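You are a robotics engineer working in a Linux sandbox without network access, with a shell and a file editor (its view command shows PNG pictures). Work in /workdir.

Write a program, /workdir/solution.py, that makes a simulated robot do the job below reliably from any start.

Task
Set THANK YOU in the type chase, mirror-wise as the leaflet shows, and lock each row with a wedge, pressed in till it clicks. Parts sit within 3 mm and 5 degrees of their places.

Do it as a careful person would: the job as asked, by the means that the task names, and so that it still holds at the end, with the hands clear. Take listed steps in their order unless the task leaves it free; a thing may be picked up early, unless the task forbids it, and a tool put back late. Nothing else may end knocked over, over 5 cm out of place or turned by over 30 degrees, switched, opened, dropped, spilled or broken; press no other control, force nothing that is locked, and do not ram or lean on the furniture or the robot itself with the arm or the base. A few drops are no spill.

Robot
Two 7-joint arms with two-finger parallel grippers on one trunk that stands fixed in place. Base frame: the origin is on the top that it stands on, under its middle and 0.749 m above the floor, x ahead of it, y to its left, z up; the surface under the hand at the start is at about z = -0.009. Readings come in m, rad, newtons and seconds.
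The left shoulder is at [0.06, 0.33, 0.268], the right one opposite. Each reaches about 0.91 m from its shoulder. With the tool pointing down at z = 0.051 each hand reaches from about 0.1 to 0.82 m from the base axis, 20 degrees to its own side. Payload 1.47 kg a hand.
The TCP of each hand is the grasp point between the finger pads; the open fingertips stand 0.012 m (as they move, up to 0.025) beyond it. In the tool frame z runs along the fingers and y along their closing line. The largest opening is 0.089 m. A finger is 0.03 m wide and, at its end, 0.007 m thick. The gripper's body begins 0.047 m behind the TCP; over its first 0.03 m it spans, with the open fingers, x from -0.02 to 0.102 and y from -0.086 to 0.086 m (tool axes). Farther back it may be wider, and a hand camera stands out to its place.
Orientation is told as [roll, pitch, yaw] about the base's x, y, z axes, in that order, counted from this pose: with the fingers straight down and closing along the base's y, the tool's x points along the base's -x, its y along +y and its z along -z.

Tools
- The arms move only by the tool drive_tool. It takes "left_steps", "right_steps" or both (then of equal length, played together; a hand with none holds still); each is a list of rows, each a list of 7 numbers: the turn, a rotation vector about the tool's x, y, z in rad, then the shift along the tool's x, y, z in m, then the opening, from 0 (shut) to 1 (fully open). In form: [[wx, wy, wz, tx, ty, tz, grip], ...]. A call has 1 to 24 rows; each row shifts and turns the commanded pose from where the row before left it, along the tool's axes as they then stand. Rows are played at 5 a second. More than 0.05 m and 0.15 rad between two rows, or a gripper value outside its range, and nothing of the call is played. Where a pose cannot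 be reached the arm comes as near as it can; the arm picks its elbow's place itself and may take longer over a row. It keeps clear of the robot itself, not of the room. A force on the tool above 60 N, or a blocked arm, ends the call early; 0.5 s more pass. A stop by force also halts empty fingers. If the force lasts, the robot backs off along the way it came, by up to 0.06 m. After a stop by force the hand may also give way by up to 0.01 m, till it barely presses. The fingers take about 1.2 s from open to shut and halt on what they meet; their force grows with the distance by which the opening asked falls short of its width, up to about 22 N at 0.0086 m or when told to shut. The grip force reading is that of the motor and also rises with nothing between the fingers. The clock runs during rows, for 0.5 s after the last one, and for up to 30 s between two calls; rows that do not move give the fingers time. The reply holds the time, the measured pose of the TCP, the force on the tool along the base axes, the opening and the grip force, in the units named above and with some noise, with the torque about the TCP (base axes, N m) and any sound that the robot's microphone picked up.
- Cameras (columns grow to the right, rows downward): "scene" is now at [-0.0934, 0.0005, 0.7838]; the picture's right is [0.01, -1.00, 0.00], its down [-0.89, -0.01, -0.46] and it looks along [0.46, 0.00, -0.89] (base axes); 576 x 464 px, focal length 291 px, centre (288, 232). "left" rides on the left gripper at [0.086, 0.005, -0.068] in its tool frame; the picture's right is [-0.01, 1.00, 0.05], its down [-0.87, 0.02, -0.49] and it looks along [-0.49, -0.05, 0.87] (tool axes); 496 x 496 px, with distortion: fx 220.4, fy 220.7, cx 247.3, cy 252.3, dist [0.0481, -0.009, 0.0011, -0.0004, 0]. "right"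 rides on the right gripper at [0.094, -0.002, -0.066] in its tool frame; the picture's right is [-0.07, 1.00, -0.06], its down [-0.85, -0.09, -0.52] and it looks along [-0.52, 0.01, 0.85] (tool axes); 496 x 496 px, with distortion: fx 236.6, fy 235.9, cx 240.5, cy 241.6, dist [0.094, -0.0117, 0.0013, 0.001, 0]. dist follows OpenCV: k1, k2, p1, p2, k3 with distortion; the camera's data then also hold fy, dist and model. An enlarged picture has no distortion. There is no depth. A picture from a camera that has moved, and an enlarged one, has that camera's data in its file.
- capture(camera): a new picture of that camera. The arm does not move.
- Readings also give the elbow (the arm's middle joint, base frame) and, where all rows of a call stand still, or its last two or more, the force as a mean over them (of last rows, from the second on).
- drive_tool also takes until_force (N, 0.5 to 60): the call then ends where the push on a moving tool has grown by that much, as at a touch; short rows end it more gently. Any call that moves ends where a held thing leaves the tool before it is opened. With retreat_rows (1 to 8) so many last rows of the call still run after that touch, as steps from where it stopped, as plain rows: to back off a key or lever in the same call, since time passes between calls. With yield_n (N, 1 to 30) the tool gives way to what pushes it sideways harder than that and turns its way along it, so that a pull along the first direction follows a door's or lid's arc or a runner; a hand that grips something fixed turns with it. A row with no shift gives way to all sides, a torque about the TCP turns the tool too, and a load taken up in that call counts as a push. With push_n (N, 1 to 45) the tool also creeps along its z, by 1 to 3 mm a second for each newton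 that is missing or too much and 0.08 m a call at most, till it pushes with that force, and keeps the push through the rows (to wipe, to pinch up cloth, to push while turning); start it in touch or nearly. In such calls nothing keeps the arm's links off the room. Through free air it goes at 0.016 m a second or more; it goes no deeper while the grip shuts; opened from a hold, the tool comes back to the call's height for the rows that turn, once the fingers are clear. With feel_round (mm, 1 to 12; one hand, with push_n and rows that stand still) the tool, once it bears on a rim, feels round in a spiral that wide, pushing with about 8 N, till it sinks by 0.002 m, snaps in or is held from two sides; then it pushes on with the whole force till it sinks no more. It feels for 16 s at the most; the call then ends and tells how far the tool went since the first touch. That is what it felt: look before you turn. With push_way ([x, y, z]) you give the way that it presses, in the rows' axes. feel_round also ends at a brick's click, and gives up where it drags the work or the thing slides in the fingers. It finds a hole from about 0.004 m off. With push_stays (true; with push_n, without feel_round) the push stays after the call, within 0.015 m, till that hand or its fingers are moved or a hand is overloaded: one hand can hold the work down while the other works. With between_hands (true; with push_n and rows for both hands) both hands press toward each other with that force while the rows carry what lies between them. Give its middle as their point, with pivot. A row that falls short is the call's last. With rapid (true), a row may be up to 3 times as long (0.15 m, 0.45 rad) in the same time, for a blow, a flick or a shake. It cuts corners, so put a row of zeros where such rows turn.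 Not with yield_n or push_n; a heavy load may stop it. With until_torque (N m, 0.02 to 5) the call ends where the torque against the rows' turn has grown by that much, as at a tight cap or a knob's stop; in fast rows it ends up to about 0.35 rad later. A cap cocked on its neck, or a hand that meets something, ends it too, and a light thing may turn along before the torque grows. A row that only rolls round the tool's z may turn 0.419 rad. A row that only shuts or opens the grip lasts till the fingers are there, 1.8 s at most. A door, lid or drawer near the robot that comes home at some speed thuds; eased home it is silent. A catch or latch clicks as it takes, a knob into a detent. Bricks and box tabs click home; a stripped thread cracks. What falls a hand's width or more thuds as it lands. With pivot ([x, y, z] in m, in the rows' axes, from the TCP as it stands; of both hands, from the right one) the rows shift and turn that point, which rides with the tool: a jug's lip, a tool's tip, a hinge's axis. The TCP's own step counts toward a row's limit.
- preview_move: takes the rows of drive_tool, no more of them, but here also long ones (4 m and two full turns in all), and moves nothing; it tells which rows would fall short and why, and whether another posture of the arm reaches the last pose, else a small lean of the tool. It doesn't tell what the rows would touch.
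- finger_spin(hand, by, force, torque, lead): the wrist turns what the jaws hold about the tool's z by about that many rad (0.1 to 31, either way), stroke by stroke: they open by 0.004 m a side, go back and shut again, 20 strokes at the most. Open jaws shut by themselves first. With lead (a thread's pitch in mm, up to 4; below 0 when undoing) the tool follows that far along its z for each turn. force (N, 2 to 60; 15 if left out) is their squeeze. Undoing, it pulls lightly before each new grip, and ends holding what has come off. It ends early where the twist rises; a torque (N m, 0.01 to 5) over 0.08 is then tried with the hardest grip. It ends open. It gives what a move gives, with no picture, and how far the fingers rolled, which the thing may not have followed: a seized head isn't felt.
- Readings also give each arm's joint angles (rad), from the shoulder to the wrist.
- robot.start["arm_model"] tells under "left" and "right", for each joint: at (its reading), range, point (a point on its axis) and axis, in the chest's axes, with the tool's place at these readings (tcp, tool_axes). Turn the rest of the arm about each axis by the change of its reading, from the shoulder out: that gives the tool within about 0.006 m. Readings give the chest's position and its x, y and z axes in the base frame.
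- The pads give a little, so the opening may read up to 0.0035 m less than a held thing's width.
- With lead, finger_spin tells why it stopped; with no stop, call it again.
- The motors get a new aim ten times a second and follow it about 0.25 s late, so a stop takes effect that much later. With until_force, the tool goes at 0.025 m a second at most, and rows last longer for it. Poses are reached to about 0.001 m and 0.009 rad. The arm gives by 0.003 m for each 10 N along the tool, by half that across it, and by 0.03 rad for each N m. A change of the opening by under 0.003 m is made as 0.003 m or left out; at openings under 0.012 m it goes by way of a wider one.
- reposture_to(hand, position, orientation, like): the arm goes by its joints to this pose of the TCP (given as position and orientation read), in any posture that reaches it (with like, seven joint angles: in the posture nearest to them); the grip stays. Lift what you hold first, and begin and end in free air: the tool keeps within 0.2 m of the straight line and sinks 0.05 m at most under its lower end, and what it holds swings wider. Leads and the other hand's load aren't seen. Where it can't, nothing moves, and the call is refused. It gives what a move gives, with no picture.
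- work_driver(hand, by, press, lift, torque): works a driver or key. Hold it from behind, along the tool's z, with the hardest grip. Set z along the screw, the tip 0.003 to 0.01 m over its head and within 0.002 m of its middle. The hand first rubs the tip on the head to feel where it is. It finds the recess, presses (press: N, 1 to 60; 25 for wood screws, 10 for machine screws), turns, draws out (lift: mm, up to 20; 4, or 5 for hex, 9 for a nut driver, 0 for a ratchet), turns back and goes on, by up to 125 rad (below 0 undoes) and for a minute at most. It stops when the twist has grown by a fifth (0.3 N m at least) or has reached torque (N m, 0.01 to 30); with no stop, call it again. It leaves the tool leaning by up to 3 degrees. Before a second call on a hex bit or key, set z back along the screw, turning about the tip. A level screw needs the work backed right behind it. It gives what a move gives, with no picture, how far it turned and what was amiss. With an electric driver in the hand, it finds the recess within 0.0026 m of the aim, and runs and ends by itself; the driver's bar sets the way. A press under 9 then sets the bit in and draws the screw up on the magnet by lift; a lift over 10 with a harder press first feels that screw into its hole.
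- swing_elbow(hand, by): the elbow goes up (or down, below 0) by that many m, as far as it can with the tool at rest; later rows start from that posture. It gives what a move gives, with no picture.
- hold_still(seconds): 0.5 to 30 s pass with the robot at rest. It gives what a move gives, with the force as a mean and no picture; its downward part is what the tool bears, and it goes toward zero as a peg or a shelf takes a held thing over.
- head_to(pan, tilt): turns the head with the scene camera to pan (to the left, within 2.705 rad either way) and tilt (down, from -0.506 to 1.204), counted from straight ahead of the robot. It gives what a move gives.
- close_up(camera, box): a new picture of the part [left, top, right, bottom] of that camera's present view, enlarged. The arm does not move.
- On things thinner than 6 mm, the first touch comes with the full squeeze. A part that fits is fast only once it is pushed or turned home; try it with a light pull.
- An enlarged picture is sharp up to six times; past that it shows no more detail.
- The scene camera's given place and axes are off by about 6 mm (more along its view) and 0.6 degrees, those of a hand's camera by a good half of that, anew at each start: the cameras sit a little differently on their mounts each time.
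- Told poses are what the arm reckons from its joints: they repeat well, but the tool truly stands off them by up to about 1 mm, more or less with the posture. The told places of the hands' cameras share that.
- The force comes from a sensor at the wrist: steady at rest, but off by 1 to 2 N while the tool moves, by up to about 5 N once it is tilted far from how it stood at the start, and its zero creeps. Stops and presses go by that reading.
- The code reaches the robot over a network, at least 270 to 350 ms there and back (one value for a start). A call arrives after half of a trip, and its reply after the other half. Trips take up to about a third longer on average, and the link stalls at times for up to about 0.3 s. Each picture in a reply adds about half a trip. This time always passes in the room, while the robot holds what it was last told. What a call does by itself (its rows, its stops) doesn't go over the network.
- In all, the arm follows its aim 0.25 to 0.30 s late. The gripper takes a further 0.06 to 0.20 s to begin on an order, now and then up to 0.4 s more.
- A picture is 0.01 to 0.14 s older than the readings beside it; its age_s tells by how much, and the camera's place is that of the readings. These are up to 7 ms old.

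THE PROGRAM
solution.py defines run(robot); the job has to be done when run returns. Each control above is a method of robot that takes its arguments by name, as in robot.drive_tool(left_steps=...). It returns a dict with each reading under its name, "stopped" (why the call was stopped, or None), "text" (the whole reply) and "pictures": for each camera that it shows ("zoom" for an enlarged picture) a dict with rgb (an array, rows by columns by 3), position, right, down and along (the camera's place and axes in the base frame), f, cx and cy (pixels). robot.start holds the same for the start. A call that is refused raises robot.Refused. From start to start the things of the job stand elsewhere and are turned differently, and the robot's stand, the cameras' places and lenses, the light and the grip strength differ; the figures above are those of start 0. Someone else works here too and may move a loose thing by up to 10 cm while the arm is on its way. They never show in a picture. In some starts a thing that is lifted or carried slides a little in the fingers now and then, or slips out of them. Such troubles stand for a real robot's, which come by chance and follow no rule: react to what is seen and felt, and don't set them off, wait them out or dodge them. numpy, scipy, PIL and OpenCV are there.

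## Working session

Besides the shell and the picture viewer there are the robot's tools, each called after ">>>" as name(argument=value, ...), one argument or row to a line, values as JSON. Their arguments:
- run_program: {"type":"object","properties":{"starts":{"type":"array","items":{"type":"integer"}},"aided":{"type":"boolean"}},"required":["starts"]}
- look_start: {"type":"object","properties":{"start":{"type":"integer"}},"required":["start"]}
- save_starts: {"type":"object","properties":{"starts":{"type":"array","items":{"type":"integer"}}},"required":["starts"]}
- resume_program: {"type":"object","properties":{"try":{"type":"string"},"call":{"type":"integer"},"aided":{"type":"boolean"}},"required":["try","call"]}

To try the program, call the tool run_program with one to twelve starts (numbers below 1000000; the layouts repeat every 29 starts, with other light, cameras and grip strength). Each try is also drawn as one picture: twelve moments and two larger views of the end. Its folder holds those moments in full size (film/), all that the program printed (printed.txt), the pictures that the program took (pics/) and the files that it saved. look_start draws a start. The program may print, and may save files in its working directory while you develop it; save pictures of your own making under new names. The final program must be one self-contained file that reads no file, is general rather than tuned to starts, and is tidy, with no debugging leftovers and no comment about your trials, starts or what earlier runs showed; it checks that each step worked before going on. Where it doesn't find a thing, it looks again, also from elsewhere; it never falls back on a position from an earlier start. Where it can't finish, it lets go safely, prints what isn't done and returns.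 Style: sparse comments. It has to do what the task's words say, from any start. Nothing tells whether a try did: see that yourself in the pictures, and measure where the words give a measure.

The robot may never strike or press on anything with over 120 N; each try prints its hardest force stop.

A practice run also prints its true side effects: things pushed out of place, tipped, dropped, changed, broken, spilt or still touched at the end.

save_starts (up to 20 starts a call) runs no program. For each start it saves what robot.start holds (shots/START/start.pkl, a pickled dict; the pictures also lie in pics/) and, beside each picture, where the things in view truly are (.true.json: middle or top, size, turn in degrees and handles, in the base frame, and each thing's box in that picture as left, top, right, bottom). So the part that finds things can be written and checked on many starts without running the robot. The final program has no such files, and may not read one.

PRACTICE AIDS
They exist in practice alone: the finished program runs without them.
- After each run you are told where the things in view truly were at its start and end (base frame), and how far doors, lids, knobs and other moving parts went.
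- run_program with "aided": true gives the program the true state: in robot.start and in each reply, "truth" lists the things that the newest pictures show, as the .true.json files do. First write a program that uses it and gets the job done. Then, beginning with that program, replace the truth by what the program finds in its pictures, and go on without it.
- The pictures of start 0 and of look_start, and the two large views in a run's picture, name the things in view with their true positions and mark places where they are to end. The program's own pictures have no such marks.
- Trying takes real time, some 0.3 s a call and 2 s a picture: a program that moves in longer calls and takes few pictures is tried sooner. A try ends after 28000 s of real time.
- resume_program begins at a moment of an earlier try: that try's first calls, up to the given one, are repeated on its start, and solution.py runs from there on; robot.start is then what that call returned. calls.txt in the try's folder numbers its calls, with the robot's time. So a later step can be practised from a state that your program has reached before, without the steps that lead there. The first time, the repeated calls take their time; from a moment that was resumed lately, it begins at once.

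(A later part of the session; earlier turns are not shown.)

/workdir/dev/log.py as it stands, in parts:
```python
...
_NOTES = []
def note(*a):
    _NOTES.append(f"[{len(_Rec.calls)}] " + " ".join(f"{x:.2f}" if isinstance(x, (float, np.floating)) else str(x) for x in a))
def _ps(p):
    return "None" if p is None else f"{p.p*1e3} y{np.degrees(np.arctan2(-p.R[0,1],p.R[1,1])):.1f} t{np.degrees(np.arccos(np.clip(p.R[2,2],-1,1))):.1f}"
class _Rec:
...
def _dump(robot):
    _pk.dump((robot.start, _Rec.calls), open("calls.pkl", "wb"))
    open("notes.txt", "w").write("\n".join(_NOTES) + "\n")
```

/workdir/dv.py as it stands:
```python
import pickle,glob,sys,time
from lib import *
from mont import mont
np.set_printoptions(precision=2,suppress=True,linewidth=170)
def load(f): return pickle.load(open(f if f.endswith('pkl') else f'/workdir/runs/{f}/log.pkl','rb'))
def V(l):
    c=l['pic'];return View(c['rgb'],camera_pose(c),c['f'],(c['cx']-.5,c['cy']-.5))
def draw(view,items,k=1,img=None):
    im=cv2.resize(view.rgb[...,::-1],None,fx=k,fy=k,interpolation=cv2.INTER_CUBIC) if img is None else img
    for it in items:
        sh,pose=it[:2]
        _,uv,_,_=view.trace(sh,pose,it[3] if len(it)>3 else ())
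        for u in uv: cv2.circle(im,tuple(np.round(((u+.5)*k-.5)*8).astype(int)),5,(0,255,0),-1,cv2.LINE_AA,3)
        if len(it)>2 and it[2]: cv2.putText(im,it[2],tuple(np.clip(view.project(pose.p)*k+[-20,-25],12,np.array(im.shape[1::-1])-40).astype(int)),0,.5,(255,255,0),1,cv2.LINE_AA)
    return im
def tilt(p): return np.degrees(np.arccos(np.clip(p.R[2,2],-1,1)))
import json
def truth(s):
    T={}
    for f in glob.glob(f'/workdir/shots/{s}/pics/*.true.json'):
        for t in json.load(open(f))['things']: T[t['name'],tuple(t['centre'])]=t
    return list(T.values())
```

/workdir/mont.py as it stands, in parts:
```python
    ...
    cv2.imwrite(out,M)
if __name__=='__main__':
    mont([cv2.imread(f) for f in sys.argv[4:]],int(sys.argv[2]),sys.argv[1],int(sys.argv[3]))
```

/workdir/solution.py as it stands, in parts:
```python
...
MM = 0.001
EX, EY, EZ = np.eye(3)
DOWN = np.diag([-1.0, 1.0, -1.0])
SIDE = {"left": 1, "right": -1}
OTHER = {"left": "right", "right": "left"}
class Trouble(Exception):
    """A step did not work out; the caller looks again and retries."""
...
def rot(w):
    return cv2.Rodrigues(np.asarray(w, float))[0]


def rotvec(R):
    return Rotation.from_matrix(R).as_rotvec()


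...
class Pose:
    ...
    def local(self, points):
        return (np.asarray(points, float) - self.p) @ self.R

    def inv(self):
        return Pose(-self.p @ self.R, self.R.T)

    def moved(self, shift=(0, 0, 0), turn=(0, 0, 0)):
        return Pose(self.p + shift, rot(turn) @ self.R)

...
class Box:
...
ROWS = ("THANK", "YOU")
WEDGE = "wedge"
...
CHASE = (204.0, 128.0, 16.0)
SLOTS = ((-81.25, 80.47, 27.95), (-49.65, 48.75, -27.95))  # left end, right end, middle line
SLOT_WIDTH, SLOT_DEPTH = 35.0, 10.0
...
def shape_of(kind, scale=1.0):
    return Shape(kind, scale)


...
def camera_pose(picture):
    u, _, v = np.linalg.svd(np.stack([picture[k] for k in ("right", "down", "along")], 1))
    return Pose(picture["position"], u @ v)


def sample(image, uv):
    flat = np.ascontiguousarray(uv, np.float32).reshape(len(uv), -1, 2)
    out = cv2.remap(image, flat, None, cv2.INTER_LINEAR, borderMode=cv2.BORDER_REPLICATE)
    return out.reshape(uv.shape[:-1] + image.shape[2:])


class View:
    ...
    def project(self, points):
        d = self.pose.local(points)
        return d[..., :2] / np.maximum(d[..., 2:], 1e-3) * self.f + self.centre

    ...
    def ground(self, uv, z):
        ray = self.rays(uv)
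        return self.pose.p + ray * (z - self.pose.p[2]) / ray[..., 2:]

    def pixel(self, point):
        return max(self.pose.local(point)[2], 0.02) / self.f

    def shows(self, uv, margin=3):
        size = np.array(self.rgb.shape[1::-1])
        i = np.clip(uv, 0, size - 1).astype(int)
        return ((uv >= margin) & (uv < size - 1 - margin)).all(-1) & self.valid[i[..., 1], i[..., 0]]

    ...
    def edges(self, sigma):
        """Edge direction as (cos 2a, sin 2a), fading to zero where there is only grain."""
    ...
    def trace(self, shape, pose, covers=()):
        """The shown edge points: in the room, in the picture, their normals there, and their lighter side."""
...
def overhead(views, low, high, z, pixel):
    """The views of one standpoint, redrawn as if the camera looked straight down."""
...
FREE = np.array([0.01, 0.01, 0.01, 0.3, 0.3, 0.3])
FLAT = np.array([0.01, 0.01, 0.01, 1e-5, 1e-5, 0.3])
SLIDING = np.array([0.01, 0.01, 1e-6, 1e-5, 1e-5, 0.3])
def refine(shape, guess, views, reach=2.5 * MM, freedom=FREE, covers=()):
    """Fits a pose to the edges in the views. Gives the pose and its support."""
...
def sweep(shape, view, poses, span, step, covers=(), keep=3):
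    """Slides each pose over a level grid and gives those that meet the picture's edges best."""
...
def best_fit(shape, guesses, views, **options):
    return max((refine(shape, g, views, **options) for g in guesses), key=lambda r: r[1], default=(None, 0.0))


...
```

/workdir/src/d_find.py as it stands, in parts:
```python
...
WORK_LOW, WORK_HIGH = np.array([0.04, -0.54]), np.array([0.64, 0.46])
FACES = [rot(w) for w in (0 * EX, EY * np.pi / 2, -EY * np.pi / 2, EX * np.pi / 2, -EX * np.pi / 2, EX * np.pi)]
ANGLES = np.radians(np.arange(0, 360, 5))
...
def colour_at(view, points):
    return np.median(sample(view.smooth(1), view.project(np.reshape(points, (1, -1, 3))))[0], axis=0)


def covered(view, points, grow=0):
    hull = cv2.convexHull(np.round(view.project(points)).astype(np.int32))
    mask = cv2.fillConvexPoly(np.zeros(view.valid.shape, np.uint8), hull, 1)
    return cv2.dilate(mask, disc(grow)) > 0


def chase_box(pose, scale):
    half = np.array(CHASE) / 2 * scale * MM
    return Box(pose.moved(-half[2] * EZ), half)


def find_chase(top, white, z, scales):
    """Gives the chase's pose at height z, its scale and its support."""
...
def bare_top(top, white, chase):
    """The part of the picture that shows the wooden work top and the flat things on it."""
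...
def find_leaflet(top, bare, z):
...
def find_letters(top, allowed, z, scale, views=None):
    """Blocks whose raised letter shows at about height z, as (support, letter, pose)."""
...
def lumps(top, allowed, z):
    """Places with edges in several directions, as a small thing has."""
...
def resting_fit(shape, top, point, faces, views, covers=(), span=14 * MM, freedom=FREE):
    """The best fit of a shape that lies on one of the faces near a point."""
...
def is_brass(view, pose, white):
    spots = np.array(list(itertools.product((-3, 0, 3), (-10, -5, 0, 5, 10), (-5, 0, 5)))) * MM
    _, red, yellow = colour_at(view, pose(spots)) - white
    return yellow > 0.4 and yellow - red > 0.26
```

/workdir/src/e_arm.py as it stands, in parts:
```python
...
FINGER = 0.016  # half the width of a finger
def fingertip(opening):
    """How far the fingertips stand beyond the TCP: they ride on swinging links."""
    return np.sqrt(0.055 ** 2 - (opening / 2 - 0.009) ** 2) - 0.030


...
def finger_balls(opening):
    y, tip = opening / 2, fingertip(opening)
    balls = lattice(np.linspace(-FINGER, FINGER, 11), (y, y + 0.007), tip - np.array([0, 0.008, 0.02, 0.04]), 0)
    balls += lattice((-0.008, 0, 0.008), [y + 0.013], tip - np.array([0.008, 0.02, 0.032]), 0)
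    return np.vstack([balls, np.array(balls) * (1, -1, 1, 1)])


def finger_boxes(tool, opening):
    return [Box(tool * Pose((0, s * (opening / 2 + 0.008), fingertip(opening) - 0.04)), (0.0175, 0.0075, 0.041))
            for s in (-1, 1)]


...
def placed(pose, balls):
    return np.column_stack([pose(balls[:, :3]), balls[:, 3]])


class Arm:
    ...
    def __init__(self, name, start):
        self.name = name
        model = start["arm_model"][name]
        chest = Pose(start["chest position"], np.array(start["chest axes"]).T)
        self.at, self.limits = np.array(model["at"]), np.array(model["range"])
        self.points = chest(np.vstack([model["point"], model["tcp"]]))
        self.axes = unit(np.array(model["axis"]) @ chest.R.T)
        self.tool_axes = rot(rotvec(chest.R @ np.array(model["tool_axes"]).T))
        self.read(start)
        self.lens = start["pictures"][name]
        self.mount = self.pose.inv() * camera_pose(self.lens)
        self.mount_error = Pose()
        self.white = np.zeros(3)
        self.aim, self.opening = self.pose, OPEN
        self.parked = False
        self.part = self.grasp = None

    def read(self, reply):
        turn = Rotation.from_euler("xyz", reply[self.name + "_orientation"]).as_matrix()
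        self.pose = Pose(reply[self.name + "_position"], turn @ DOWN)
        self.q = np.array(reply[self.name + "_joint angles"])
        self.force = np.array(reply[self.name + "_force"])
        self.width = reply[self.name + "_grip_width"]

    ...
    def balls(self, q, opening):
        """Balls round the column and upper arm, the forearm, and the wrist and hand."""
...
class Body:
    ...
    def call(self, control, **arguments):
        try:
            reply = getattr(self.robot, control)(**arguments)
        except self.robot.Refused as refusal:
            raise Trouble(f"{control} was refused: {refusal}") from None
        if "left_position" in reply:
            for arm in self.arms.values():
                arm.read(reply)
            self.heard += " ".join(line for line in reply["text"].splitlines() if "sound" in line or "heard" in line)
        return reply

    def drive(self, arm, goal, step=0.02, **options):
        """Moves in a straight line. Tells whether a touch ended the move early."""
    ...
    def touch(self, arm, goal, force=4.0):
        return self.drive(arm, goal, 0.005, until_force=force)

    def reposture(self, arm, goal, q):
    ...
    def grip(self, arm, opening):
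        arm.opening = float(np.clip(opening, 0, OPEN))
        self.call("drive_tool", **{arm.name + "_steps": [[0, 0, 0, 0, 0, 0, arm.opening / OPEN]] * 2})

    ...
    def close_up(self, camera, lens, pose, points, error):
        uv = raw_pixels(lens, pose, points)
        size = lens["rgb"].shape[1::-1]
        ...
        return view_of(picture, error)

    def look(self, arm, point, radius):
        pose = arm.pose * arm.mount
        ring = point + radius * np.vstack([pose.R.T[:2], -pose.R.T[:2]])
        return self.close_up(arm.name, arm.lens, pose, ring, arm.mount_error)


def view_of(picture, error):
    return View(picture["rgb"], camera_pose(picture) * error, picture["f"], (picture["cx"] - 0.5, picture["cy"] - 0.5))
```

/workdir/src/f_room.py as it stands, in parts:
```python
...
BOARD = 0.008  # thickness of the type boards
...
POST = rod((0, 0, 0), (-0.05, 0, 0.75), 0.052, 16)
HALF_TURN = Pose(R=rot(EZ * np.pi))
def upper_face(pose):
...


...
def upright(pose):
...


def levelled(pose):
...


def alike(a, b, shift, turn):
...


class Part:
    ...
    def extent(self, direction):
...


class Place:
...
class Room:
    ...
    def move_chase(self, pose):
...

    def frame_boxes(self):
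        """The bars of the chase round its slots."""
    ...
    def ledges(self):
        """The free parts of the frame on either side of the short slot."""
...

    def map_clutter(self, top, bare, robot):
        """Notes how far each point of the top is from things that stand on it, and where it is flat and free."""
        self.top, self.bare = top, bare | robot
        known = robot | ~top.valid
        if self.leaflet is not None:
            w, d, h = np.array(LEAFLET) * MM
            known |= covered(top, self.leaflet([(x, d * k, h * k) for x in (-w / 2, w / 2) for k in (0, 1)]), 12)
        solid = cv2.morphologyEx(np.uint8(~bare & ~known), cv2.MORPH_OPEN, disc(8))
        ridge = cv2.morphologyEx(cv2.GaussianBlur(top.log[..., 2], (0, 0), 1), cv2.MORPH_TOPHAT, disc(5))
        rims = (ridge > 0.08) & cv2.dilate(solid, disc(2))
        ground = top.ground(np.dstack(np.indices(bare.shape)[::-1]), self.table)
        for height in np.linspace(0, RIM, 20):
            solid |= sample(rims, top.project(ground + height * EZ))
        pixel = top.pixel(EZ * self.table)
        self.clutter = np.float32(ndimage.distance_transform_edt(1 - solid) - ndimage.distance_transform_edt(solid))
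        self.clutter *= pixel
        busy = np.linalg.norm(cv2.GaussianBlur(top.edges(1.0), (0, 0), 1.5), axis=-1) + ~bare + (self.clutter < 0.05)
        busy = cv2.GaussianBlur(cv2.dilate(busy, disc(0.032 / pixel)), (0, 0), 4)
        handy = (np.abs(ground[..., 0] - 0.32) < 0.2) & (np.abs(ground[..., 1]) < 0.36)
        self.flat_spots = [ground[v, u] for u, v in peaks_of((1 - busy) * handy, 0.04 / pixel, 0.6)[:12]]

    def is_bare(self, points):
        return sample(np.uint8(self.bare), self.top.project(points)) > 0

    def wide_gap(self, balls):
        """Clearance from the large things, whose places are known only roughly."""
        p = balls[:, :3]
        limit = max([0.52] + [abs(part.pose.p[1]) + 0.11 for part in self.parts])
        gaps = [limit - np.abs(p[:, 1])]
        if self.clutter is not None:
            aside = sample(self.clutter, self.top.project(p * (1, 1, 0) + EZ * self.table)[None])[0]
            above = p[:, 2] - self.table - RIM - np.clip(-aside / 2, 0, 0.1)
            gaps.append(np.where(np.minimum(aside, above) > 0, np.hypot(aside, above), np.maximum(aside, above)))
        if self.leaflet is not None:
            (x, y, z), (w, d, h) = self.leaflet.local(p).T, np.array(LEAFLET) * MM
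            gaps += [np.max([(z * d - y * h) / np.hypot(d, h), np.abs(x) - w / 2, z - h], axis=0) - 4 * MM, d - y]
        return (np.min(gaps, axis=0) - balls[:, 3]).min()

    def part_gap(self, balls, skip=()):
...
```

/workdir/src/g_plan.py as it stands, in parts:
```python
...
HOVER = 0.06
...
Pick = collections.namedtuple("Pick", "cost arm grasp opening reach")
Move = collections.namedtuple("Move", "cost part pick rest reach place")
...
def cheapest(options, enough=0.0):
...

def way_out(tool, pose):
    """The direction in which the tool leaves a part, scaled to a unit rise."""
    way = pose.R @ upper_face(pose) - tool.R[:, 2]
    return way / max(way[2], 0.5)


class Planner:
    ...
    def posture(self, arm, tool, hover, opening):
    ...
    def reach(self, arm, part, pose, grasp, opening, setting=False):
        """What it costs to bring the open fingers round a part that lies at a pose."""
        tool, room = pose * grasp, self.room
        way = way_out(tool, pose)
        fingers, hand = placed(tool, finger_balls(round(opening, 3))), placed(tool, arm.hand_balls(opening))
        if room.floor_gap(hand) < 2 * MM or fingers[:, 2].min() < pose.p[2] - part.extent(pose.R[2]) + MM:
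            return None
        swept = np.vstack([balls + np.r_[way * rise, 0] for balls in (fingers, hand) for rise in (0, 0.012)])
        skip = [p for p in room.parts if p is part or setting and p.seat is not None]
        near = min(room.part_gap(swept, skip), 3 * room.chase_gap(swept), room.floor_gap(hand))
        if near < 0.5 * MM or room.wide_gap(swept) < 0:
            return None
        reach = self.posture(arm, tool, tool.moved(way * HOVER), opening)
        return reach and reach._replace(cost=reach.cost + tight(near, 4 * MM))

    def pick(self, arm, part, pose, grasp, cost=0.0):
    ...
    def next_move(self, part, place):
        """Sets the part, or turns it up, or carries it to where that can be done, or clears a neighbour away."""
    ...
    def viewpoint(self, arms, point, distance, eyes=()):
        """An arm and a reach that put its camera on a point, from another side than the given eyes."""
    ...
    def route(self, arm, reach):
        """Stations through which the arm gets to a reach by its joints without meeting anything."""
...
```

```bash
cd /workdir && cat > src/h_scout.py <<'E'


# ---------------------------------------------------------------- looking about

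HALF_TURNS = [Pose(R=rot(axis * np.pi)) for axis in (EX, EY, EZ)]


def evidence(shape, pose, views, covers):
    """Like support, but favours the guess that explains more edges."""
    return sum(len(v.trace(shape, pose, covers)[0]) * (v.support(shape, pose, covers) - 0.5) for v in views)


def hand_eye(views, fits, scale, height, free_scale):
    """The camera's error on its mount and the size of the chase that bring all sightings of it to agree."""
    def misfit(x):
        error, chase = Pose(x[:3], rot(x[3:6])), Pose((*x[6:8], height), rot(EZ * x[8]))
        out = [x[:3] / 0.004, x[3:6] / 0.008, [x[9] / (0.03 if free_scale else 1e-5)]]
        for view, fit in zip(views, fits):
            seen = view.pose.inv() * fit
            seen = view.pose * error * Pose(seen.p * (1 + x[9]), seen.R)
            out += [(seen.p - chase.p) / (0.4 * MM), rotvec(seen.R @ chase.R.T) / 0.003]
        return np.concatenate(out)

    x = least_squares(misfit, np.r_[np.zeros(6), fits[-1].p[:2], fits[-1].yaw, 0], loss="soft_l1", x_scale=0.01).x
    note("hand_eye", x[:6] * 1e3, scale * (1 + x[9]) * 204, x[6:8] * 1e3, height * 1e3, "\n", misfit(x)[7:].reshape(-1, 6))  #D
    if np.abs(misfit(x)[7:]).max() > 7:
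        raise Trouble("the sightings of the chase do not agree")
    return Pose(x[:3], rot(x[3:6])), Pose((*x[6:8], height), rot(EZ * x[8])), scale * (1 + x[9])


class Scout(Body):
    """Moves the arms about and keeps what is known of the room up to date."""

    def __init__(self, robot):
        super().__init__(robot)
        self.room = Room()
        self.planner = Planner(self.arms, self.room)
        self.scene_error = Pose()
        self.dismissed = []
        self.attempt = None
        self.chase_lost = False

    def travel(self, arm, reach):
        self.attempt = (arm, reach.hover)
        if not alike(arm.pose, reach.hover, 0.002, 0.02):
            for station in self.planner.route(arm, reach):
                self.reposture(arm, station.hover, station.q)
                if np.abs(arm.q - station.q).max() > 0.2: note("posture differs", station.q, arm.q)  #D

    def park(self, *arms):
        for arm in sorted(arms, key=lambda a: SIDE[a.name] * a.pose.p[1]):
            if not arm.parked:
                self.travel(arm, self.planner.parking[arm.name])
                arm.parked = True

    def go(self, arm, reach):
        self.park(self.arms[OTHER[arm.name]])
        self.travel(arm, reach)

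    def visit(self, point, distance, radius, views=(), arms=None):
        """Takes a hand's camera to a point and gives that arm and its view."""
        for _ in range(4):
            arm, reach = self.planner.viewpoint(arms or self.arms.values(), point, distance, [v.pose.p for v in views])
            try:
                self.go(arm, reach)
                return arm, self.look(arm, point, radius)
            except Trouble:
                self.planner.failures += [self.attempt] * 3
        raise Trouble("no hand could get there to look")

    def scene_views(self):
        self.park(*self.arms.values())
        self.call("head_to", pan=0.0, tilt=1.05)
        lens = self.call("capture", camera="scene")["pictures"]["scene"]
        views = [view_of(lens, Pose())]
        for xs, ys in itertools.product(((0.04, 0.3), (0.29, 0.6)), ((-0.5, -0.19), (-0.2, 0.12), (0.11, 0.42))):
            corners = np.array([(x, y, 0) for x in xs for y in ys])
            views.append(self.close_up("scene", lens, camera_pose(lens), corners, Pose()))
        for view in views:
            view.pose = self.scene_error * view.pose
        columns = [(0.06, 0.33 * side, z) for side in (1, -1) for z in np.linspace(0.15, 0.3, 12)]
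        return views, colour_at(views[0], columns)

    def map_room(self, views, white):
        room = self.room
        top = overhead(views, MAP_LOW, MAP_HIGH, room.table, 0.0015)
        bare = bare_top(top, white, chase_box(room.chase, room.scale))
        room.leaflet = find_leaflet(top, bare, room.table)
        robot = np.zeros(bare.shape, np.uint8)
        for ball in np.vstack([POST] + [b for arm in self.arms.values() for b in arm.balls(arm.q, arm.width)]):
            if top.pose.local(ball[:3])[2] > 0.25:
                centre = top.project(ball[:3]).astype(int).tolist()
                cv2.circle(robot, centre, int((ball[3] + 0.035) / top.pixel(ball[:3])), 1, -1)
        room.map_clutter(top, bare, robot > 0)

    def align_scene(self, views, white, guess):
        """Corrects the head camera by where a hand has seen the chase."""
        room = self.room
        pose = guess
        for reach in (6 * MM, 2 * MM):
            pose, _ = refine(shape_of("chase", room.scale), pose, views[1:], reach, FLAT)
        if not alike(pose, room.chase, 0.05, 0.05):
            raise Trouble("the chase has been moved")
        error = room.chase * pose.inv()
        self.scene_error = error * self.scene_error
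        for view in views:
            view.pose = error * view.pose
        room.table = room.chase.p[2] - CHASE[2] * room.scale * MM
        self.map_room(views, white)
        return room.chase

    def prepare(self):
        room = self.room
        self.scene_error, room.parts = Pose(), []
        views, white = self.scene_views()
        seen, scale, support = find_chase(overhead(views, MAP_LOW, MAP_HIGH, 0, 0.0015), white, 0.011, (0.93, 1, 1.07))
        note("chase", _ps(seen), scale * 204, support)  #D
        if support < 0.5:
            raise Trouble("the chase was not found")
        room.chase, room.scale = seen, scale
        self.map_room(views, white)
        arms = sorted(self.arms.values(), key=lambda a: np.linalg.norm(a.points[0] - seen.p))
        self.fit_chase(self.visit(seen.p, 0.32, 0.16, arms=arms[:1])[1])
        seen = self.align_scene(views, white, seen)
        for arm in arms:
            self.calibrate(arm, free_scale=arm is arms[0])
        self.align_scene(views, white, seen)
        self.spot(views, WORK_LOW, WORK_HIGH, white, room.bare)

    def calibrate(self, arm, free_scale):
        """Looks at the chase from all round and feels its height, to learn how the camera really sits."""
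        room, views, fits = self.room, [], []
        arm.mount_error = Pose()
        for distance, offset in ((0.27, (0.06, 0)), (0.18, (-0.04, 0)), (0.25, (-0.05, 0.04)), (0.18, (0.04, 0)),
                                 (0.2, (0, -0.04))):
            self.visit(room.chase((*offset, 0)), distance, None, views, [arm])
            views.append(self.look(arm, room.chase.p, 0.135))
            self.fit_chase(views[-1])
            fits.append(refine(shape_of("chase", room.scale), room.chase, views[-1:], 2 * MM)[0])
        floors = [(x, middle, -SLOT_DEPTH) for _, _, middle in SLOTS for x in range(-40, 41, 8)]
        arm.white = colour_at(views[-1], room.chase(np.array(floors) * MM))
        arm.mount_error, room.chase, room.scale = hand_eye(views, fits, room.scale, self.feel_chase(arm), free_scale)

    def feel_chase(self, arm):
        room, opening = self.room, 0.025
        tools = [Pose(point + EZ * fingertip(opening), rot(EZ * yaw) @ DOWN)
                 for point in room.ledges() for yaw in ANGLES[::6]]
        reach = cheapest(reach._replace(cost=reach.cost + 0.2 * np.abs(reach.q - arm.q).max()) for tool in tools
                         if (reach := self.planner.posture(arm, tool, tool.moved(EZ * 0.04), opening)))
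        if reach is None:
            return room.chase.p[2]
        self.grip(arm, opening)
        self.go(arm, reach)
        touched = self.touch(arm, reach.hover.moved(-EZ * 0.053), 3.0)
        height = arm.pose.p[2] - fingertip(opening)
        note("felt", height * 1e3, "seen", room.chase.p[2] * 1e3)  #D
        self.drive(arm, reach.hover)
        self.grip(arm, 0.07)
        if not touched or abs(height - room.chase.p[2]) > 0.012:
            raise Trouble("the chase was not felt where it was seen")
        return height

    def fit_chase(self, view):
        room = self.room
        shape, covers = shape_of("chase", room.scale), [part.box for part in room.parts]
        pose, support = refine(shape, room.chase, [view], 3 * MM, FLAT, covers)
        if support < 0.75:
            top = overhead([view], room.chase.p[:2] - 0.17, room.chase.p[:2] + 0.17, room.chase.p[2], 0.0012)
            poses = [room.chase.moved(EZ * z, EZ * a) for z in (-0.008, 0, 0.008) for a in (-0.06, -0.03, 0, 0.03, 0.06)]
            guesses = [refine(shape, g, [view], 7 * MM, FLAT, covers)[0] for g in sweep(shape, top, poses, 0.036, 0.004)]
            pose, support = best_fit(shape, guesses + [pose], [view], freedom=FLAT, covers=covers)
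        note("chase", _ps(pose), support)  #D
        self.chase_lost = support < 0.6
        if self.chase_lost:
            raise Trouble("the chase is not where it was")
        room.move_chase(pose)

    def missing(self):
        wanted = collections.Counter([*"".join(ROWS), *[WEDGE] * len(ROWS)])
        return list(wanted - collections.Counter(part.kind for part in self.room.parts))

    def covers(self, part=None):
        return [p.box for p in self.room.parts if p is not part] + self.room.frame_boxes()

    def refit(self, part, view):
        """Finds a part again near where it was. Tells whether it is there."""
        covers = [box for box in self.covers(part) if box.distance(part.pose.p) < 0.04]
        pose, support = refine(part.shape, part.pose, [view], covers=covers)
        if support < 0.75 or not part.sure:
            turned = [part.pose.moved(turn=EZ * a) for a in (-0.2, -0.1, 0, 0.1, 0.2)]
            guesses = sweep(part.shape, view, turned, 0.014, 0.002, covers)
            guesses = [refine(part.shape, g, [view], 3.5 * MM, covers=covers)[0] for g in guesses]
            pose, support = best_fit(part.shape, guesses + [pose], [view], reach=2 * MM, covers=covers)
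        note("  refit", part.kind, _ps(pose), support, "moved", (pose.p - part.pose.p) * 1e3)  #D
        if support < 0.6:
            return False
        part.pose = levelled(pose)
        part.sure |= part.kind != WEDGE and upright(pose)
        return True

    def check_round(self, part, view):
        """Brings a part and the loose ones round it up to date."""
        part.lost = not self.refit(part, view)
        if part.lost:
            raise Trouble(f"the {part.kind} is not where it was")
        for other in self.room.loose:
            if other is not part and view.shows(view.project(other.box.corners())).mean() > 0.7:
                self.refit(other, view)

    def spot(self, views, low, high, white, ground, least=0.66):
        """Adds the parts that the views of one standpoint show."""
        room, z = self.room, self.room.table + BOARD / 2
        top = overhead(views, low, high, z + 0.02, 0.0007)
        floor = top.ground(np.dstack(np.indices(top.valid.shape)[::-1]), z)
        allowed = top.valid & (sample(np.uint8(ground), room.top.project(floor)) > 0)
        found = find_letters(top, allowed, z + 0.026, room.scale, views if len(views) == 1 else None)
        for letter, pose in {letter: pose for _, letter, pose in sorted(found, key=lambda f: f[0])}.items():
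            known = next((part for part in room.parts if part.kind == letter), None)
            note("  letter", letter, _ps(pose))  #D
            if known is None:
                room.parts.append(Part(letter, room.scale, levelled(pose)))
            elif known.seat is None and np.linalg.norm((known.pose.p - pose.p)[:2]) > 0.015:
                known.pose, known.sure = levelled(pose), False
        for part in room.parts:
            allowed &= ~covered(top, part.box.corners(), 4)
        on_chase = covered(top, chase_box(room.chase, room.scale).corners(), 4)
        points = lumps(top, allowed & ~on_chase, z + 0.009)[:12] + lumps(top, allowed & on_chase, z + 0.016)[:6]
        guesses = []
        for kind, point in itertools.product(self.missing()[-3:], points):
            pose, support = resting_fit(shape_of(kind, room.scale), top, point, FACES[1::2], [top],
                                        freedom=FREE * (1, 1, 0.05, 1, 1, 1))
            brass = support > 0 and is_brass(top, pose, white)
            guesses.append((support + (0.12 * brass if kind == WEDGE else -0.1 * brass), kind, pose))
        for score, kind, pose in sorted(guesses, key=lambda g: -g[0]):
            if score < least or kind not in self.missing():
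                continue
            if all(np.linalg.norm((p - pose.p)[:2]) > 0.02 for p in self.dismissed + [k.pose.p for k in room.parts]):
                note("  lump", kind, _ps(pose), score)  #D
                self.examine(pose)

    def examine(self, guess):
        """Looks at a thing from three sides to tell whether it is a missing part, and which way up."""
        room, views, guesses = self.room, [], []
        covers = [box for box in self.covers() if box.distance(guess.p) < 0.05]
        shapes = [shape_of(kind, room.scale) for kind in self.missing()]

        def plausible(shape, pose):
            bottom = pose.p[2] - np.abs(pose.R[2]) @ shape.half - room.table
            return (np.linalg.norm((pose.p - guess.p)[:2]) < 0.03 and -0.004 < bottom < 0.036
                    and room.part_gap(np.r_[pose.p, 0.004][None]) > 0)

        for _ in range(3):
            view = self.visit(guess.p, 0.17, 0.05, views)[1]
            views.append(view)
            top = overhead([view], guess.p[:2] - 0.05, guess.p[:2] + 0.05, guess.p[2], 0.0004)
            fits = [(shape, *resting_fit(shape, top, guess.p, [face], [view], covers))
                    for shape in shapes for face in FACES + [guess.R]]
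            fits += [(shape_of(letter, room.scale), pose, support) for support, letter, pose
                     in find_letters(top, top.valid, guess.p[2] + 0.005, room.scale, [view]) if letter in self.missing()]
            fits = [fit for fit in fits if fit[2] > 0.45 and plausible(*fit[:2])]
            guesses += sorted(fits, key=lambda fit: -evidence(*fit[:2], [view], covers))[:3]
            if not guesses:
                break

        def best_of(options):
            options = [(s, refine(s, pose, views, 4 * MM, covers=covers)[0]) for s, pose, *_ in options]
            options = [(s, *refine(s, pose, views, 1.5 * MM, covers=covers)) for s, pose in options]
            note("   options", [(s.kind, int(evidence(s, p, views, covers)), round(u, 2)) for s, p, u in options])  #D
            return max(options, key=lambda fit: evidence(*fit[:2], views, covers))

        if guesses:
            _, pose, _ = best_of(guesses)
            shape, pose, support = best_of((s, pose * turn) for s in shapes for turn in [Pose(), *HALF_TURNS])
            note("  examined", shape.kind, _ps(pose), upper_face(pose), support)  #D
            if support > 0.62 and plausible(shape, pose):
                room.parts.append(Part(shape.kind, room.scale, levelled(pose)))
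                room.parts[-1].sure = True
                return
        self.dismissed.append(guess.p)

    def survey(self, least=0.66):
        room = self.room
        views, white = self.scene_views()
        top = overhead(views, MAP_LOW, MAP_HIGH, room.table, 0.0015)
        _, support = refine(shape_of("chase", room.scale), room.chase, [top], 4 * MM, SLIDING,
                            [part.box for part in room.parts])
        if support < 0.6 or self.chase_lost:
            pose, _, support = find_chase(top, white, room.chase.p[2], [room.scale])
            if support < 0.35:
                raise Trouble("the chase was not found")
            room.move_chase(pose)
        self.chase_lost = False
        self.map_room(views, white)
        self.spot(views, WORK_LOW, WORK_HIGH, white, room.bare, least)

    def scan(self, point, least=0.66):
        point = np.r_[point[:2], self.room.table + BOARD]
        arm, view = self.visit(point, 0.3, 0.15)
        self.spot([view], point[:2] - 0.14, point[:2] + 0.14, arm.white, self.room.clutter > 0, least)

    def search(self, least=0.66):
        """Looks by hand for missing parts, first where the arms hide the top from the head."""
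        points = [(0.2, -0.34), (0.2, 0.34)] + [(x, y) for x in (0.2, 0.4) for y in (-0.11, 0.11)]
        for point in points + [(0.4, -0.34), (0.4, 0.3)]:
            if self.missing():
                self.scan(np.array(point), least)
E
cat > src/i_job.py <<'E'


# ---------------------------------------------------------------- the job

class Compositor(Scout):
    def __init__(self, robot):
        super().__init__(robot)
        self.places = [Place(row, index) for row, word in enumerate(ROWS) for index in range(len(word) + 1)]
        self.prepared = False
        self.origin = None

    def work(self):
        setbacks = 0
        for _ in range(150):
            try:
                self.recover()
                if not self.prepared:
                    self.prepare()
                    self.prepared = True
                    self.search()
                place = next((place for place in self.places if not place.done), None)
                if place is not None:
                    self.advance(place)
                    setbacks *= not place.done
                elif self.inspect():
                    return
            except Trouble as trouble:
                note("TROUBLE", trouble)  #D
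                self.planner.failures += [self.attempt] if self.attempt else []
                setbacks += 1
                if setbacks > 10:
                    print(f"Giving up: {trouble}.")
                    return

    def recover(self):
        """Puts down what is still held, gets the fingers clear, and looks for what has gone astray."""
        room = self.room
        for arm in self.arms.values():
            if arm.part is None and arm.opening < arm.width + 0.002 and arm.opening < 0.01:
                self.grip(arm, max(arm.width + 0.008, 0.02))
            rise = room.table + 0.085 - arm.pose.p[2]
            if rise > 0.004:
                self.touch(arm, arm.pose.moved(EZ * rise), 15.0)
            if arm.part is not None:
                self.put_down(self.origin)
        lost = [part for part in room.parts if part.lost]
        room.parts = [part for part in room.parts if not part.lost]
        if self.prepared and self.chase_lost:
            self.survey()
        for part in lost:
            if part.kind in self.missing():
                self.scan(part.pose.p)

    def advance(self, place):
        room = self.room
        if place.part is not None:
            return self.press(place)
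        parts = [part for part in room.loose if part.kind == place.kind]
        if not parts:
            return self.find(place.kind)
        seat = room.chase * place.seat(room.scale)
        part = min(parts, key=lambda p: np.linalg.norm(p.pose.p - seat.p) - upright(p.pose))
        move = self.planner.next_move(part, place) if part.sure else None
        part = move.part if move else part
        if not part.sure:
            return self.confirm(part)
        note("MOVE", part.kind, move.pick.arm.name, "set" if move.place else "put", move.cost, "pick", move.pick.cost, "lean", np.degrees(np.arccos(-move.pick.reach.hover.R[2, 2])), "->", _ps(move.rest))  #D
        if self.take(part, move.pick):
            return self.set_part(move) if move.place else self.put_down(move)

    def find(self, kind):
        for least in (0.66, 0.52):
            self.survey(least)
            if kind in self.missing():
                self.search(least)
            if kind not in self.missing():
                return
            self.dismissed = []
        raise Trouble(f"the {kind} was not found")

    def confirm(self, part):
        self.check_round(part, self.visit(part.pose.p, 0.19, 0.085)[1])
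        if not part.sure:
            self.room.parts.remove(part)
            self.examine(part.pose)

    def take(self, part, pick):
        """Picks a part up. Gives False if a last look calls for another plan."""
        arm, planned = pick.arm, part.pose
        self.grip(arm, pick.opening)
        self.go(arm, pick.reach)
        self.check_round(part, self.look(arm, part.pose.p, 0.06))
        if not (alike(planned, part.pose, 0.005, 0.12)
                and self.planner.reach(arm, part, part.pose, pick.grasp, pick.opening)):
            return False
        pose, tool = part.pose, part.pose * pick.grasp
        way = way_out(tool, pose)
        if self.touch(arm, tool.moved(way * 0.03)) or self.touch(arm, tool):
            note("early touch", (arm.pose.p - tool.p) * 1e3, arm.force)  #D
            if finger_overlap(part, pose.inv() * arm.pose) < 5 * MM or arm.pose.p[2] - tool.p[2] > 0.007:
                raise Trouble(f"the fingers met something on the way to the {part.kind}")
            self.drive(arm, arm.pose.moved(way * MM))
        self.grip(arm, 0)
        closing = pick.grasp.R[:, 1]
        note("gripped", arm.width * 1e3, 2e3 * part.extent(closing), arm.force, (arm.pose.p - tool.p) * 1e3)  #D
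        if not -4.5 * MM < arm.width - 2 * part.extent(closing) < 1.5 * MM:
            self.grip(arm, pick.opening)
            raise Trouble(f"the fingers did not close on the {part.kind}")
        offset = pose.local(arm.pose.p)
        arm.part, arm.grasp = part, Pose(offset - closing * (offset @ closing), pick.grasp.R)
        self.origin = Move(0, part, pick, pose, pick.reach, None)
        self.drive(arm, tool.moved(way * HOVER), 0.012)
        return True

    def see_held(self, arm):
        """Measures how the part sits in the fingers."""
        part = arm.part
        view = self.look(arm, part.pose.p, 0.04, masked=False)
        view.pose = arm.pose.inv() * view.pose
        options = dict(freedom=np.array([0.006, 0.002, 0.006, 1e-4, 0.3, 1e-4]),
                       covers=finger_boxes(Pose(), 2 * part.extent(np.round(arm.grasp.R[:, 1]))))
        held = arm.grasp.inv()
        pose, support = refine(part.shape, held, [view], **options)
        if support < 0.75:
            slid = [held.moved((x, 0, z), EY * a) for x in (-0.004, 0, 0.004) for z in (-0.003, 0, 0.003, 0.006)
                    for a in (-0.25, 0, 0.25)]
            pose, _ = best_fit(part.shape, [pose] + slid, [view], reach=3.5 * MM, **options)
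            pose, support = refine(part.shape, pose, [view], **options)
        note("held", (pose.p - held.p) * 1e3, np.degrees(rotvec(pose.R @ held.R.T)[1]), support)  #D
        if support > 0.5:
            arm.grasp = pose.inv()
            part.pose = arm.pose * pose
        return support > 0.5

    def let_go(self, arm, opening, hover):
        part, arm.part = arm.part, None
        self.grip(arm, opening)
        self.drive(arm, arm.aim.moved(way_out(arm.pose, part.pose) * (hover.p[2] - arm.pose.p[2])), 0.015)

    def put_down(self, move):
        arm, part = move.pick.arm, move.part
        self.go(arm, move.reach)
        self.see_held(arm)
        tool = move.rest * arm.grasp
        if not alike(tool, move.rest * move.pick.grasp, 0.02, 0.12):
            tool = move.rest * move.pick.grasp
        touched = self.touch(arm, tool.moved(EZ * 0.035)) or self.touch(arm, tool.moved(-EZ * 0.02), 3.0)
        note("put", touched, (arm.pose.p - tool.p) * 1e3, arm.force)  #D
        self.let_go(arm, move.pick.opening, move.reach.hover)
        part.pose = levelled(part.pose)

    def set_part(self, move):
        arm, part, place, room = move.pick.arm, move.part, move.place, self.room
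        seat = room.chase.inv() * move.rest
        self.go(arm, move.reach)
        for nudge in (0, 0, 0.5, -0.5, 0, 1, -1):
            if nudge == 0:
                if not self.see_held(arm):
                    raise Trouble(f"the {part.kind} is not seen in the fingers")
                self.fit_chase(self.look(arm, room.chase(seat.p * (0.8, 0.5, 0)), 0.1))
            tool = room.chase * seat * arm.grasp
            if placed(tool, finger_balls(0.034))[:, 2].min() < room.chase.p[2] + 0.3 * MM:
                raise Trouble(f"the {part.kind} sits badly in the fingers")
            entry = tool.moved(room.chase.R @ (0 if part.kind == WEDGE else -4, nudge, 0) * MM)
            blocked = self.touch(arm, entry.moved(EZ * (0.025 if arm.pose.p[2] > tool.p[2] + 0.03 else 0.013)))
            blocked = blocked or self.touch(arm, entry.moved(-EZ * 0.004))
            note("entry", nudge, blocked, room.chase.R.T @ (arm.pose.p - entry.p) * 1e3, room.chase.R.T @ arm.force)  #D
            if arm.pose.p[2] - tool.p[2] < (0.008 if part.kind == WEDGE else 0.003):
                break
            self.drive(arm, arm.pose.moved(EZ * 0.003))
        else:
            raise Trouble(f"the {part.kind} does not go into its slot")
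        if part.kind == WEDGE:
            self.heard = ""
            self.drive(arm, arm.pose.moved(-EZ * 0.02), 0.0015, until_force=15.0)
            note("pushed", (arm.pose.p - tool.p) * 1e3, arm.force, self.heard)  #D
            place.clicked = "click" in self.heard
        else:
            self.touch(arm, arm.pose.moved(room.chase.R @ (4, 0, 0.6) * MM), 3.0)
            note("slid", room.chase.R.T @ (arm.pose.p - tool.p) * 1e3, room.chase.R.T @ arm.force)  #D
        self.let_go(arm, 2 * part.extent(EY) + 0.006, move.reach.hover)
        place.part, part.seat = part, seat
        self.check_set(arm, [place])

    def press(self, place):
        """Presses a wedge home with the fingertips."""
        room, part = self.room, place.part
        seat = room.chase * place.seat(room.scale)
        tools = [seat * Pose((part.extent(EX) - FINGER - 0.0025, 0, part.extent(EZ) + fingertip(0)), turn.R @ DOWN)
                 for turn in (Pose(), HALF_TURN)]
        best = cheapest(Pick(reach.cost + 0.2 * np.abs(reach.q - arm.q).max(), arm, seat.inv() * tool, 0.0, reach)
                        for arm in self.arms.values() for tool in tools
                        if (reach := self.planner.posture(arm, tool, tool.moved(EZ * 0.05), 0.03)))
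        if best is None:
            raise Trouble("no hand reaches the wedge")
        arm = best.arm
        self.go(arm, best.reach)
        self.grip(arm, 0)
        self.check_set(arm, [place])
        tool = room.chase * place.seat(room.scale) * best.grasp
        self.heard = ""
        self.touch(arm, tool.moved(EZ * 0.015)) or self.touch(arm, tool.moved(-EZ * 0.004))
        note("press touch", (arm.pose.p - tool.p) * 1e3, arm.force, self.heard)  #D
        for force in (15.0, 30.0, 50.0):
            self.drive(arm, arm.pose.moved(-EZ * 0.03), 0.0015, until_force=force)
            note("pressed", force, (arm.pose.p - tool.p) * 1e3, arm.force, self.heard)  #D
            if "click" in self.heard:
                break
        place.clicked = True
        self.drive(arm, tool.moved(EZ * 0.05))
        self.grip(arm, 0.05)
        self.check_set(arm, [place])

    def check_set(self, arm, places):
        """Makes sure by a picture that the parts of these places sit in them."""
        room = self.room
        view = self.look(arm, room.chase(np.mean([place.part.seat.p for place in places], 0) * (0.8, 0.5, 0)), 0.1)
        self.fit_chase(view)
        for place in places:
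            part = place.part
            wanted = room.chase * part.seat
            part.lost = not self.refit(part, view)
            off = wanted.local(part.pose.p)
            note("check", part.kind, off * 1e3, np.degrees(rotvec(wanted.R.T @ part.pose.R)))  #D
            proud = 0.009 if part.kind == WEDGE and not place.clicked else 0.0025
            if part.lost or np.hypot(*off[:2]) > 0.004 or off[2] > proud or not alike(wanted, part.pose, 1, 0.08):
                place.part, place.clicked, part.seat = None, False, None
                raise Trouble(f"{place} is not in its place")
            part.pose = wanted

    def inspect(self):
        for row in range(len(ROWS)):
            places = [place for place in self.places if place.row == row]
            arm, _ = self.visit(np.mean([place.part.pose.p for place in places], 0), 0.2, None)
            self.check_set(arm, places)
        return True

    def finish(self):
        for step in (self.recover, lambda: self.park(*self.arms.values())):
            try:
                step()
            except Trouble as trouble:
                print(f"While clearing the hands: {trouble}.")
        undone = [str(place) for place in self.places if not place.done]
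        print("Not done: " + ", ".join(undone) + "." if undone else "THANK YOU is set and both rows are locked.")


def run(robot):
    compositor = Compositor(robot)
    compositor.work()
    compositor.finish()
E
python3 - <<'E'
p='/workdir/src/e_arm.py';s=open(p).read()
a=s.index('    def look(self');b=s.index('def view_of')
s=s[:a]+'''    def look(self, arm, point, radius, masked=True):
        if radius is None:
            return None
        pose = arm.pose * arm.mount
        ring = point + radius * np.vstack([pose.R.T[:2], -pose.R.T[:2]])
        view = self.close_up(arm.name, arm.lens, pose, ring, arm.mount_error)
        if masked:
            links = Box(arm.pose * Pose((0, 0, fingertip(arm.width) - 0.06)), (0.016, 0.08, 0.021))
            for box in finger_boxes(arm.pose, arm.width) + [links]:
                view.valid &= ~covered(view, box.corners(), 3)
        return view


'''+s[b:]
s=s.replace('''self.heard += " ".join(line for line in reply["text"].splitlines() if "sound" in line or "heard" in line)''','''self.heard += reply["text"]''')
open(p,'w').write(s)
p='/workdir/src/d_find.py';s=open(p).read()
s=s.replace("FACES = [","MAP_LOW, MAP_HIGH = WORK_LOW - 0.1, WORK_HIGH + 0.1\nFACES = [")
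open(p,'w').write(s)
p='/workdir/src/f_room.py';s=open(p).read()
s=s.replace("self.top, self.bare = top, bare | robot","self.top, self.bare = top, bare")
a=s.index('    def is_bare');b=s.index('    def wide_gap');s=s[:a]+s[b:]
open(p,'w').write(s)
p='/workdir/src/g_plan.py';s=open(p).read()
s=s.replace('''def way_out(''','''def finger_overlap(part, grasp):
    """How far the part reaches in between the fingers."""
    return fingertip(2 * part.extent(grasp.R[:, 1])) - Box(grasp.inv(), part.shape.half).corners()[:, 2].min()


def way_out(''')
s=s.replace('''        swept = np.vstack([balls + np.r_[way * rise, 0] for balls in (fingers, hand) for rise in (0, 0.012)])
''','''        swept = np.vstack([balls + np.r_[way * rise, 0] for balls in (fingers, hand) for rise in (0, 0.012)]
                          + [placed(tool, finger_balls(round(2 * part.extent(grasp.R[:, 1]), 3)))])
''')
open(p,'w').write(s)
E
cat > dev/main.py <<'E'
_run = run
def run(robot):
    rec = _Rec(robot)
    try: _run(rec)
    except Exception:
        note(_tb.format_exc()); print(_tb.format_exc()[-400:])
    print("calls", len(_Rec.calls), "cpu", round(_time.process_time()), "troubles", [n[:70] for n in _NOTES if "TROUBLE" in n][:6])
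    _dump(robot)
E
cat > replay.py <<'E'
"""python3 replay.py RUN_DIR [stop_at] : replays the recorded replies; import for J=replay(dir, n)"""
import sys,pickle,subprocess,builtins,numpy as np
subprocess.run('cd /workdir; cat src/*.py dev/log.py > devlib.py',shell=True)
sys.path.insert(0,'/workdir')
import devlib as L
from devlib import *
from mont import mont
class Stop(BaseException): pass
class Fake:
    class Refused(Exception): pass
    def __init__(s,d,n):
        s.start,s.calls=pickle.load(open(f'/workdir/runs/{d}/calls.pkl','rb'));s.i=0;s.n=min(n,len(s.calls))
    def __getattr__(s,name):
        def f(**k):
            if s.i>=s.n: raise Stop('end')
            nm,kk,r=s.calls[s.i]
            if nm!=name: raise Stop(f'diverged at {s.i}: {name} vs recorded {nm}')
            s.i+=1
            if isinstance(r,str): raise s.Refused(r)
            return r
        return f
def replay(d,n=10**6):
    L._Rec.calls.clear();L._NOTES.clear()
    fake=Fake(d,n);J=Compositor(L._Rec(fake));J.fake=fake
    try: J.work()
    except Stop as e: print(e)
    return J
def draw(view,items,k=1):
    im=cv2.resize(np.where(view.valid[...,None],view.rgb[...,::-1],view.rgb[...,::-1]//2+np.uint8([60,0,0])),None,fx=k,fy=k,interpolation=cv2.INTER_CUBIC)
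    for it in items:
        _,uv,_,_=view.trace(it[0],it[1],it[2] if len(it)>2 else ())
        for u in uv: cv2.circle(im,tuple(np.round(((u+.5)*k-.5)*8).astype(int)),7,(0,255,0),-1,cv2.LINE_AA,3)
    return im
if __name__=='__main__':
    replay(sys.argv[1],*map(int,sys.argv[2:3]));print('\n'.join(L._NOTES[-int((sys.argv[3:] or [40])[0]):]))
E
python3 -c "
from dv import *
print({tuple(load(f'shots/{s}/start.pkl')['pictures']['scene'].keys()) for s in range(21)})"
./build.sh dev/log.py dev/main.py; python3 -c "import solution"; wc -l solution.py
```

```text
{('position', 'right', 'down', 'along', 'f', 'cx', 'cy', 'age_s', 'rgb')}
1842 solution.py
```

>>> run_program(
  starts=[0],
  aided=true,
)

```text
start 0: the program ran to its end; ended at 17 s after 12 calls; force stops 0; side effects: none; picture: runs/009_start0/film.png
truly, at the start (base frame, m): type chase middle [0.273, -0.077, -0.001], turned -88.0 degrees; letter t block middle [0.379, 0.259, 0.011], turned 12.0 degrees; letter h block middle [0.225, 0.165, 0.011], turned 98.0 degrees; letter a block middle [0.499, -0.34, 0.011], turned 35.0 degrees; letter n block middle [0.337, -0.304, 0.011], turned 75.0 degrees; letter k block middle [0.292, -0.247, 0.011], turned 167.0 degrees; letter y block middle [0.33, 0.253, 0.011], turned -84.0 degrees; letter o block middle [0.287, 0.066, 0.011], turned 35.0 degrees; letter u block middle [0.473, -0.293, 0.011], turned -4.0 degrees; locking wedge middle [0.292, 0.165, 0.006], turned 109.0 degrees; locking wedge middle [0.293, -0.3, 0.006], turned -173.0 degrees; type leaflet middle [0.599, 0.03, 0.124], turned -79.0 degrees; right type board middle [0.382, -0.292, -0.005], turned -72.0 degrees; left type board middle [0.31, 0.162, -0.005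], turned -74.0 degrees
truly, at the end (base frame, m): type chase middle [0.273, -0.077, -0.001], turned -88.0 degrees; letter t block middle [0.379, 0.259, 0.011], turned 12.0 degrees; letter h block middle [0.225, 0.165, 0.011], turned 98.0 degrees; letter a block middle [0.499, -0.34, 0.011], turned 35.0 degrees; letter n block middle [0.337, -0.304, 0.011], turned 75.0 degrees; letter k block middle [0.292, -0.247, 0.011], turned 167.0 degrees; letter y block middle [0.33, 0.253, 0.011], turned -84.0 degrees; letter o block middle [0.287, 0.066, 0.011], turned 35.0 degrees; letter u block middle [0.473, -0.293, 0.011], turned -4.0 degrees; locking wedge middle [0.292, 0.165, 0.006], turned 109.0 degrees; locking wedge middle [0.293, -0.3, 0.006], turned -173.0 degrees; right type board middle [0.382, -0.292, -0.005], turned -72.0 degrees; type leaflet middle [0.599, 0.03, 0.124], turned -79.0 degrees; left type board middle [0.31, 0.162, -0.005], turned -74.0 degrees; yellow star t-shirt middle [0.359, 0.431, 0.027], its own corners (two of the hem, then the upper outer ends) [[0.377, 0.354, -0.004], [0.356, 0.423, -0.004], [0.446, 0.497, -0.004], [0.293, 0.363, -0.004]], the middle of its top edge [0.366, 0.518, 0.0], 20% lying open; shirt basket middle [0.368, 0.43, 0.032], turned 10.0 degrees
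Giving up: the left arm did not arrive: stopped (left hand): the arm was blocked (forearm on something outside); the commanded pose is now the measured one.
While clearing the hands: the left arm did not arrive: stopped (left hand): the arm was blocked; the commanded pose is now the measured one.
Not done: the T of THANK, the H of THANK, the A of THANK, the N of THANK, the K of THANK, the wedge of THANK, the Y of YOU, the O of YOU, the U of YOU, the wedge of YOU.
calls 12 cpu 0 troubles ['[1] TROUBLE the left arm did not arrive: stopped (left hand): the arm ', '[2] TROUBLE the left arm did not arrive: stopped (left hand): the arm ', '[3] TROUBLE the left arm did not arrive: stopped (left hand): the arm ', '[4] TROUBLE the left arm did not arrive: stopped (left hand): the arm ', '[5] TROUBLE the left arm did not arrive: stopped (left hand): the arm ', '[6] TROUBLE the left arm did not arrive: stopped (left hand): the arm ']
```

```bash
cd /workdir && head -8 runs/009_start0/notes.txt; cat runs/009_start0/calls.txt | head -4; ls runs/009_start0/film; wc -l src/*; python3 -c "
import pickle
s,c=pickle.load(open('runs/009_start0/calls.pkl','rb'))
for n,k,r in c[:3]: print(k,r['left_position'],r['left_joint angles'],r['left_elbow'],r['left_force'])"
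```

```text
[1] reposture_to 1.90 the left forearm leant on something, up to 82 N | stops so far: 1 | stopped (left hand): the arm was blocked; the commanded pose is now the measured one
[1] TROUBLE the left arm did not arrive: stopped (left hand): the arm was blocked; the commanded pose is now the measured one
[2] reposture_to 3.30 the left forearm leant on something, up to 20 N | stops so far: 2 | stopped (left hand): the arm was blocked (forearm on something outside); the commanded pose is now the measured one
[2] TROUBLE the left arm did not arrive: stopped (left hand): the arm was blocked (forearm on something outside); the commanded pose is now the measured one
[3] reposture_to 4.80 the left forearm leant on something, up to 34 N | stops so far: 3 | stopped (left hand): the arm was blocked (forearm on something outside); the commanded pose is now the measured one
[3] TROUBLE the left arm did not arrive: stopped (left hand): the arm was blocked (forearm on something outside); the commanded pose is now the measured one
[4] reposture_to 6.10 the left forearm leant on something, up to 29 N | stops so far: 4 | stopped (left hand): the arm was blocked; the commanded pose is now the measured one
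[4] TROUBLE the left arm did not arrive: stopped (left hand): the arm was blocked; the commanded pose is now the measured one
1 1.9 s reposture_to
2 3.3 s reposture_to
3 4.8 s reposture_to
4 6.1 s reposture_to
00_0s.png
01_0s.png
02_6s.png
03_6s.png
04_6s.png
05_12s.png
06_12s.png
07_17s.png
08_17s.png
09_17s.png
10_17s.png
11_17s.png
   91 src/a_head.py
  137 src/b_shapes.py
  188 src/c_vision.py
  174 src/d_find.py
  229 src/e_arm.py
  147 src/f_room.py
  285 src/g_plan.py
  306 src/h_scout.py
  251 src/i_job.py
 1808 total
{'hand': 'left', 'position': [0.31, 0.33, 0.45], 'orientation': [0.0, 0.0, 3.141592653589793], 'like': [-0.0002976193680457129, -0.6540566521274183, 0.0, 1.9612121156584197, -8.218839669948963e-05, 1.8341670921156719, 3.907379422862789e-05]} [0.4911, 0.1061, 0.3643] [0.187, 0.047, 0.328, 1.597, -0.065, 1.511, -2.023] [0.119, 0.3021, 0.558] [0.1, -0.2, 0.0]
{'hand': 'left', 'position': [0.31, 0.33, 0.45], 'orientation': [0.0, 0.0, 3.141592653589793], 'like': [-0.0002976193680457129, -0.6540566521274183, 0.0, 1.9612121156584197, -8.218839669948963e-05, 1.8341670921156719, 3.907379422862789e-05]} [0.4864, 0.1144, 0.3631] [0.18, 0.028, 0.321, 1.62, -0.061, 1.52, -1.955] [0.1138, 0.303, 0.56] [-0.1, 0.0, 0.3]
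{'hand': 'left', 'position': [0.31, 0.33, 0.45], 'orientation': [0.0, 0.0, 3.141592653589793], 'like': [-0.0002976193680457129, -0.6540566521274183, 0.0, 1.9612121156584197, -8.218839669948963e-05, 1.8341670921156719, 3.907379422862789e-05]} [0.4813, 0.1219, 0.3616] [0.176, 0.016, 0.316, 1.634, -0.061, 1.536, -1.885] [0.1111, 0.3039, 0.56] [0.0, -0.2, 0.0]
```

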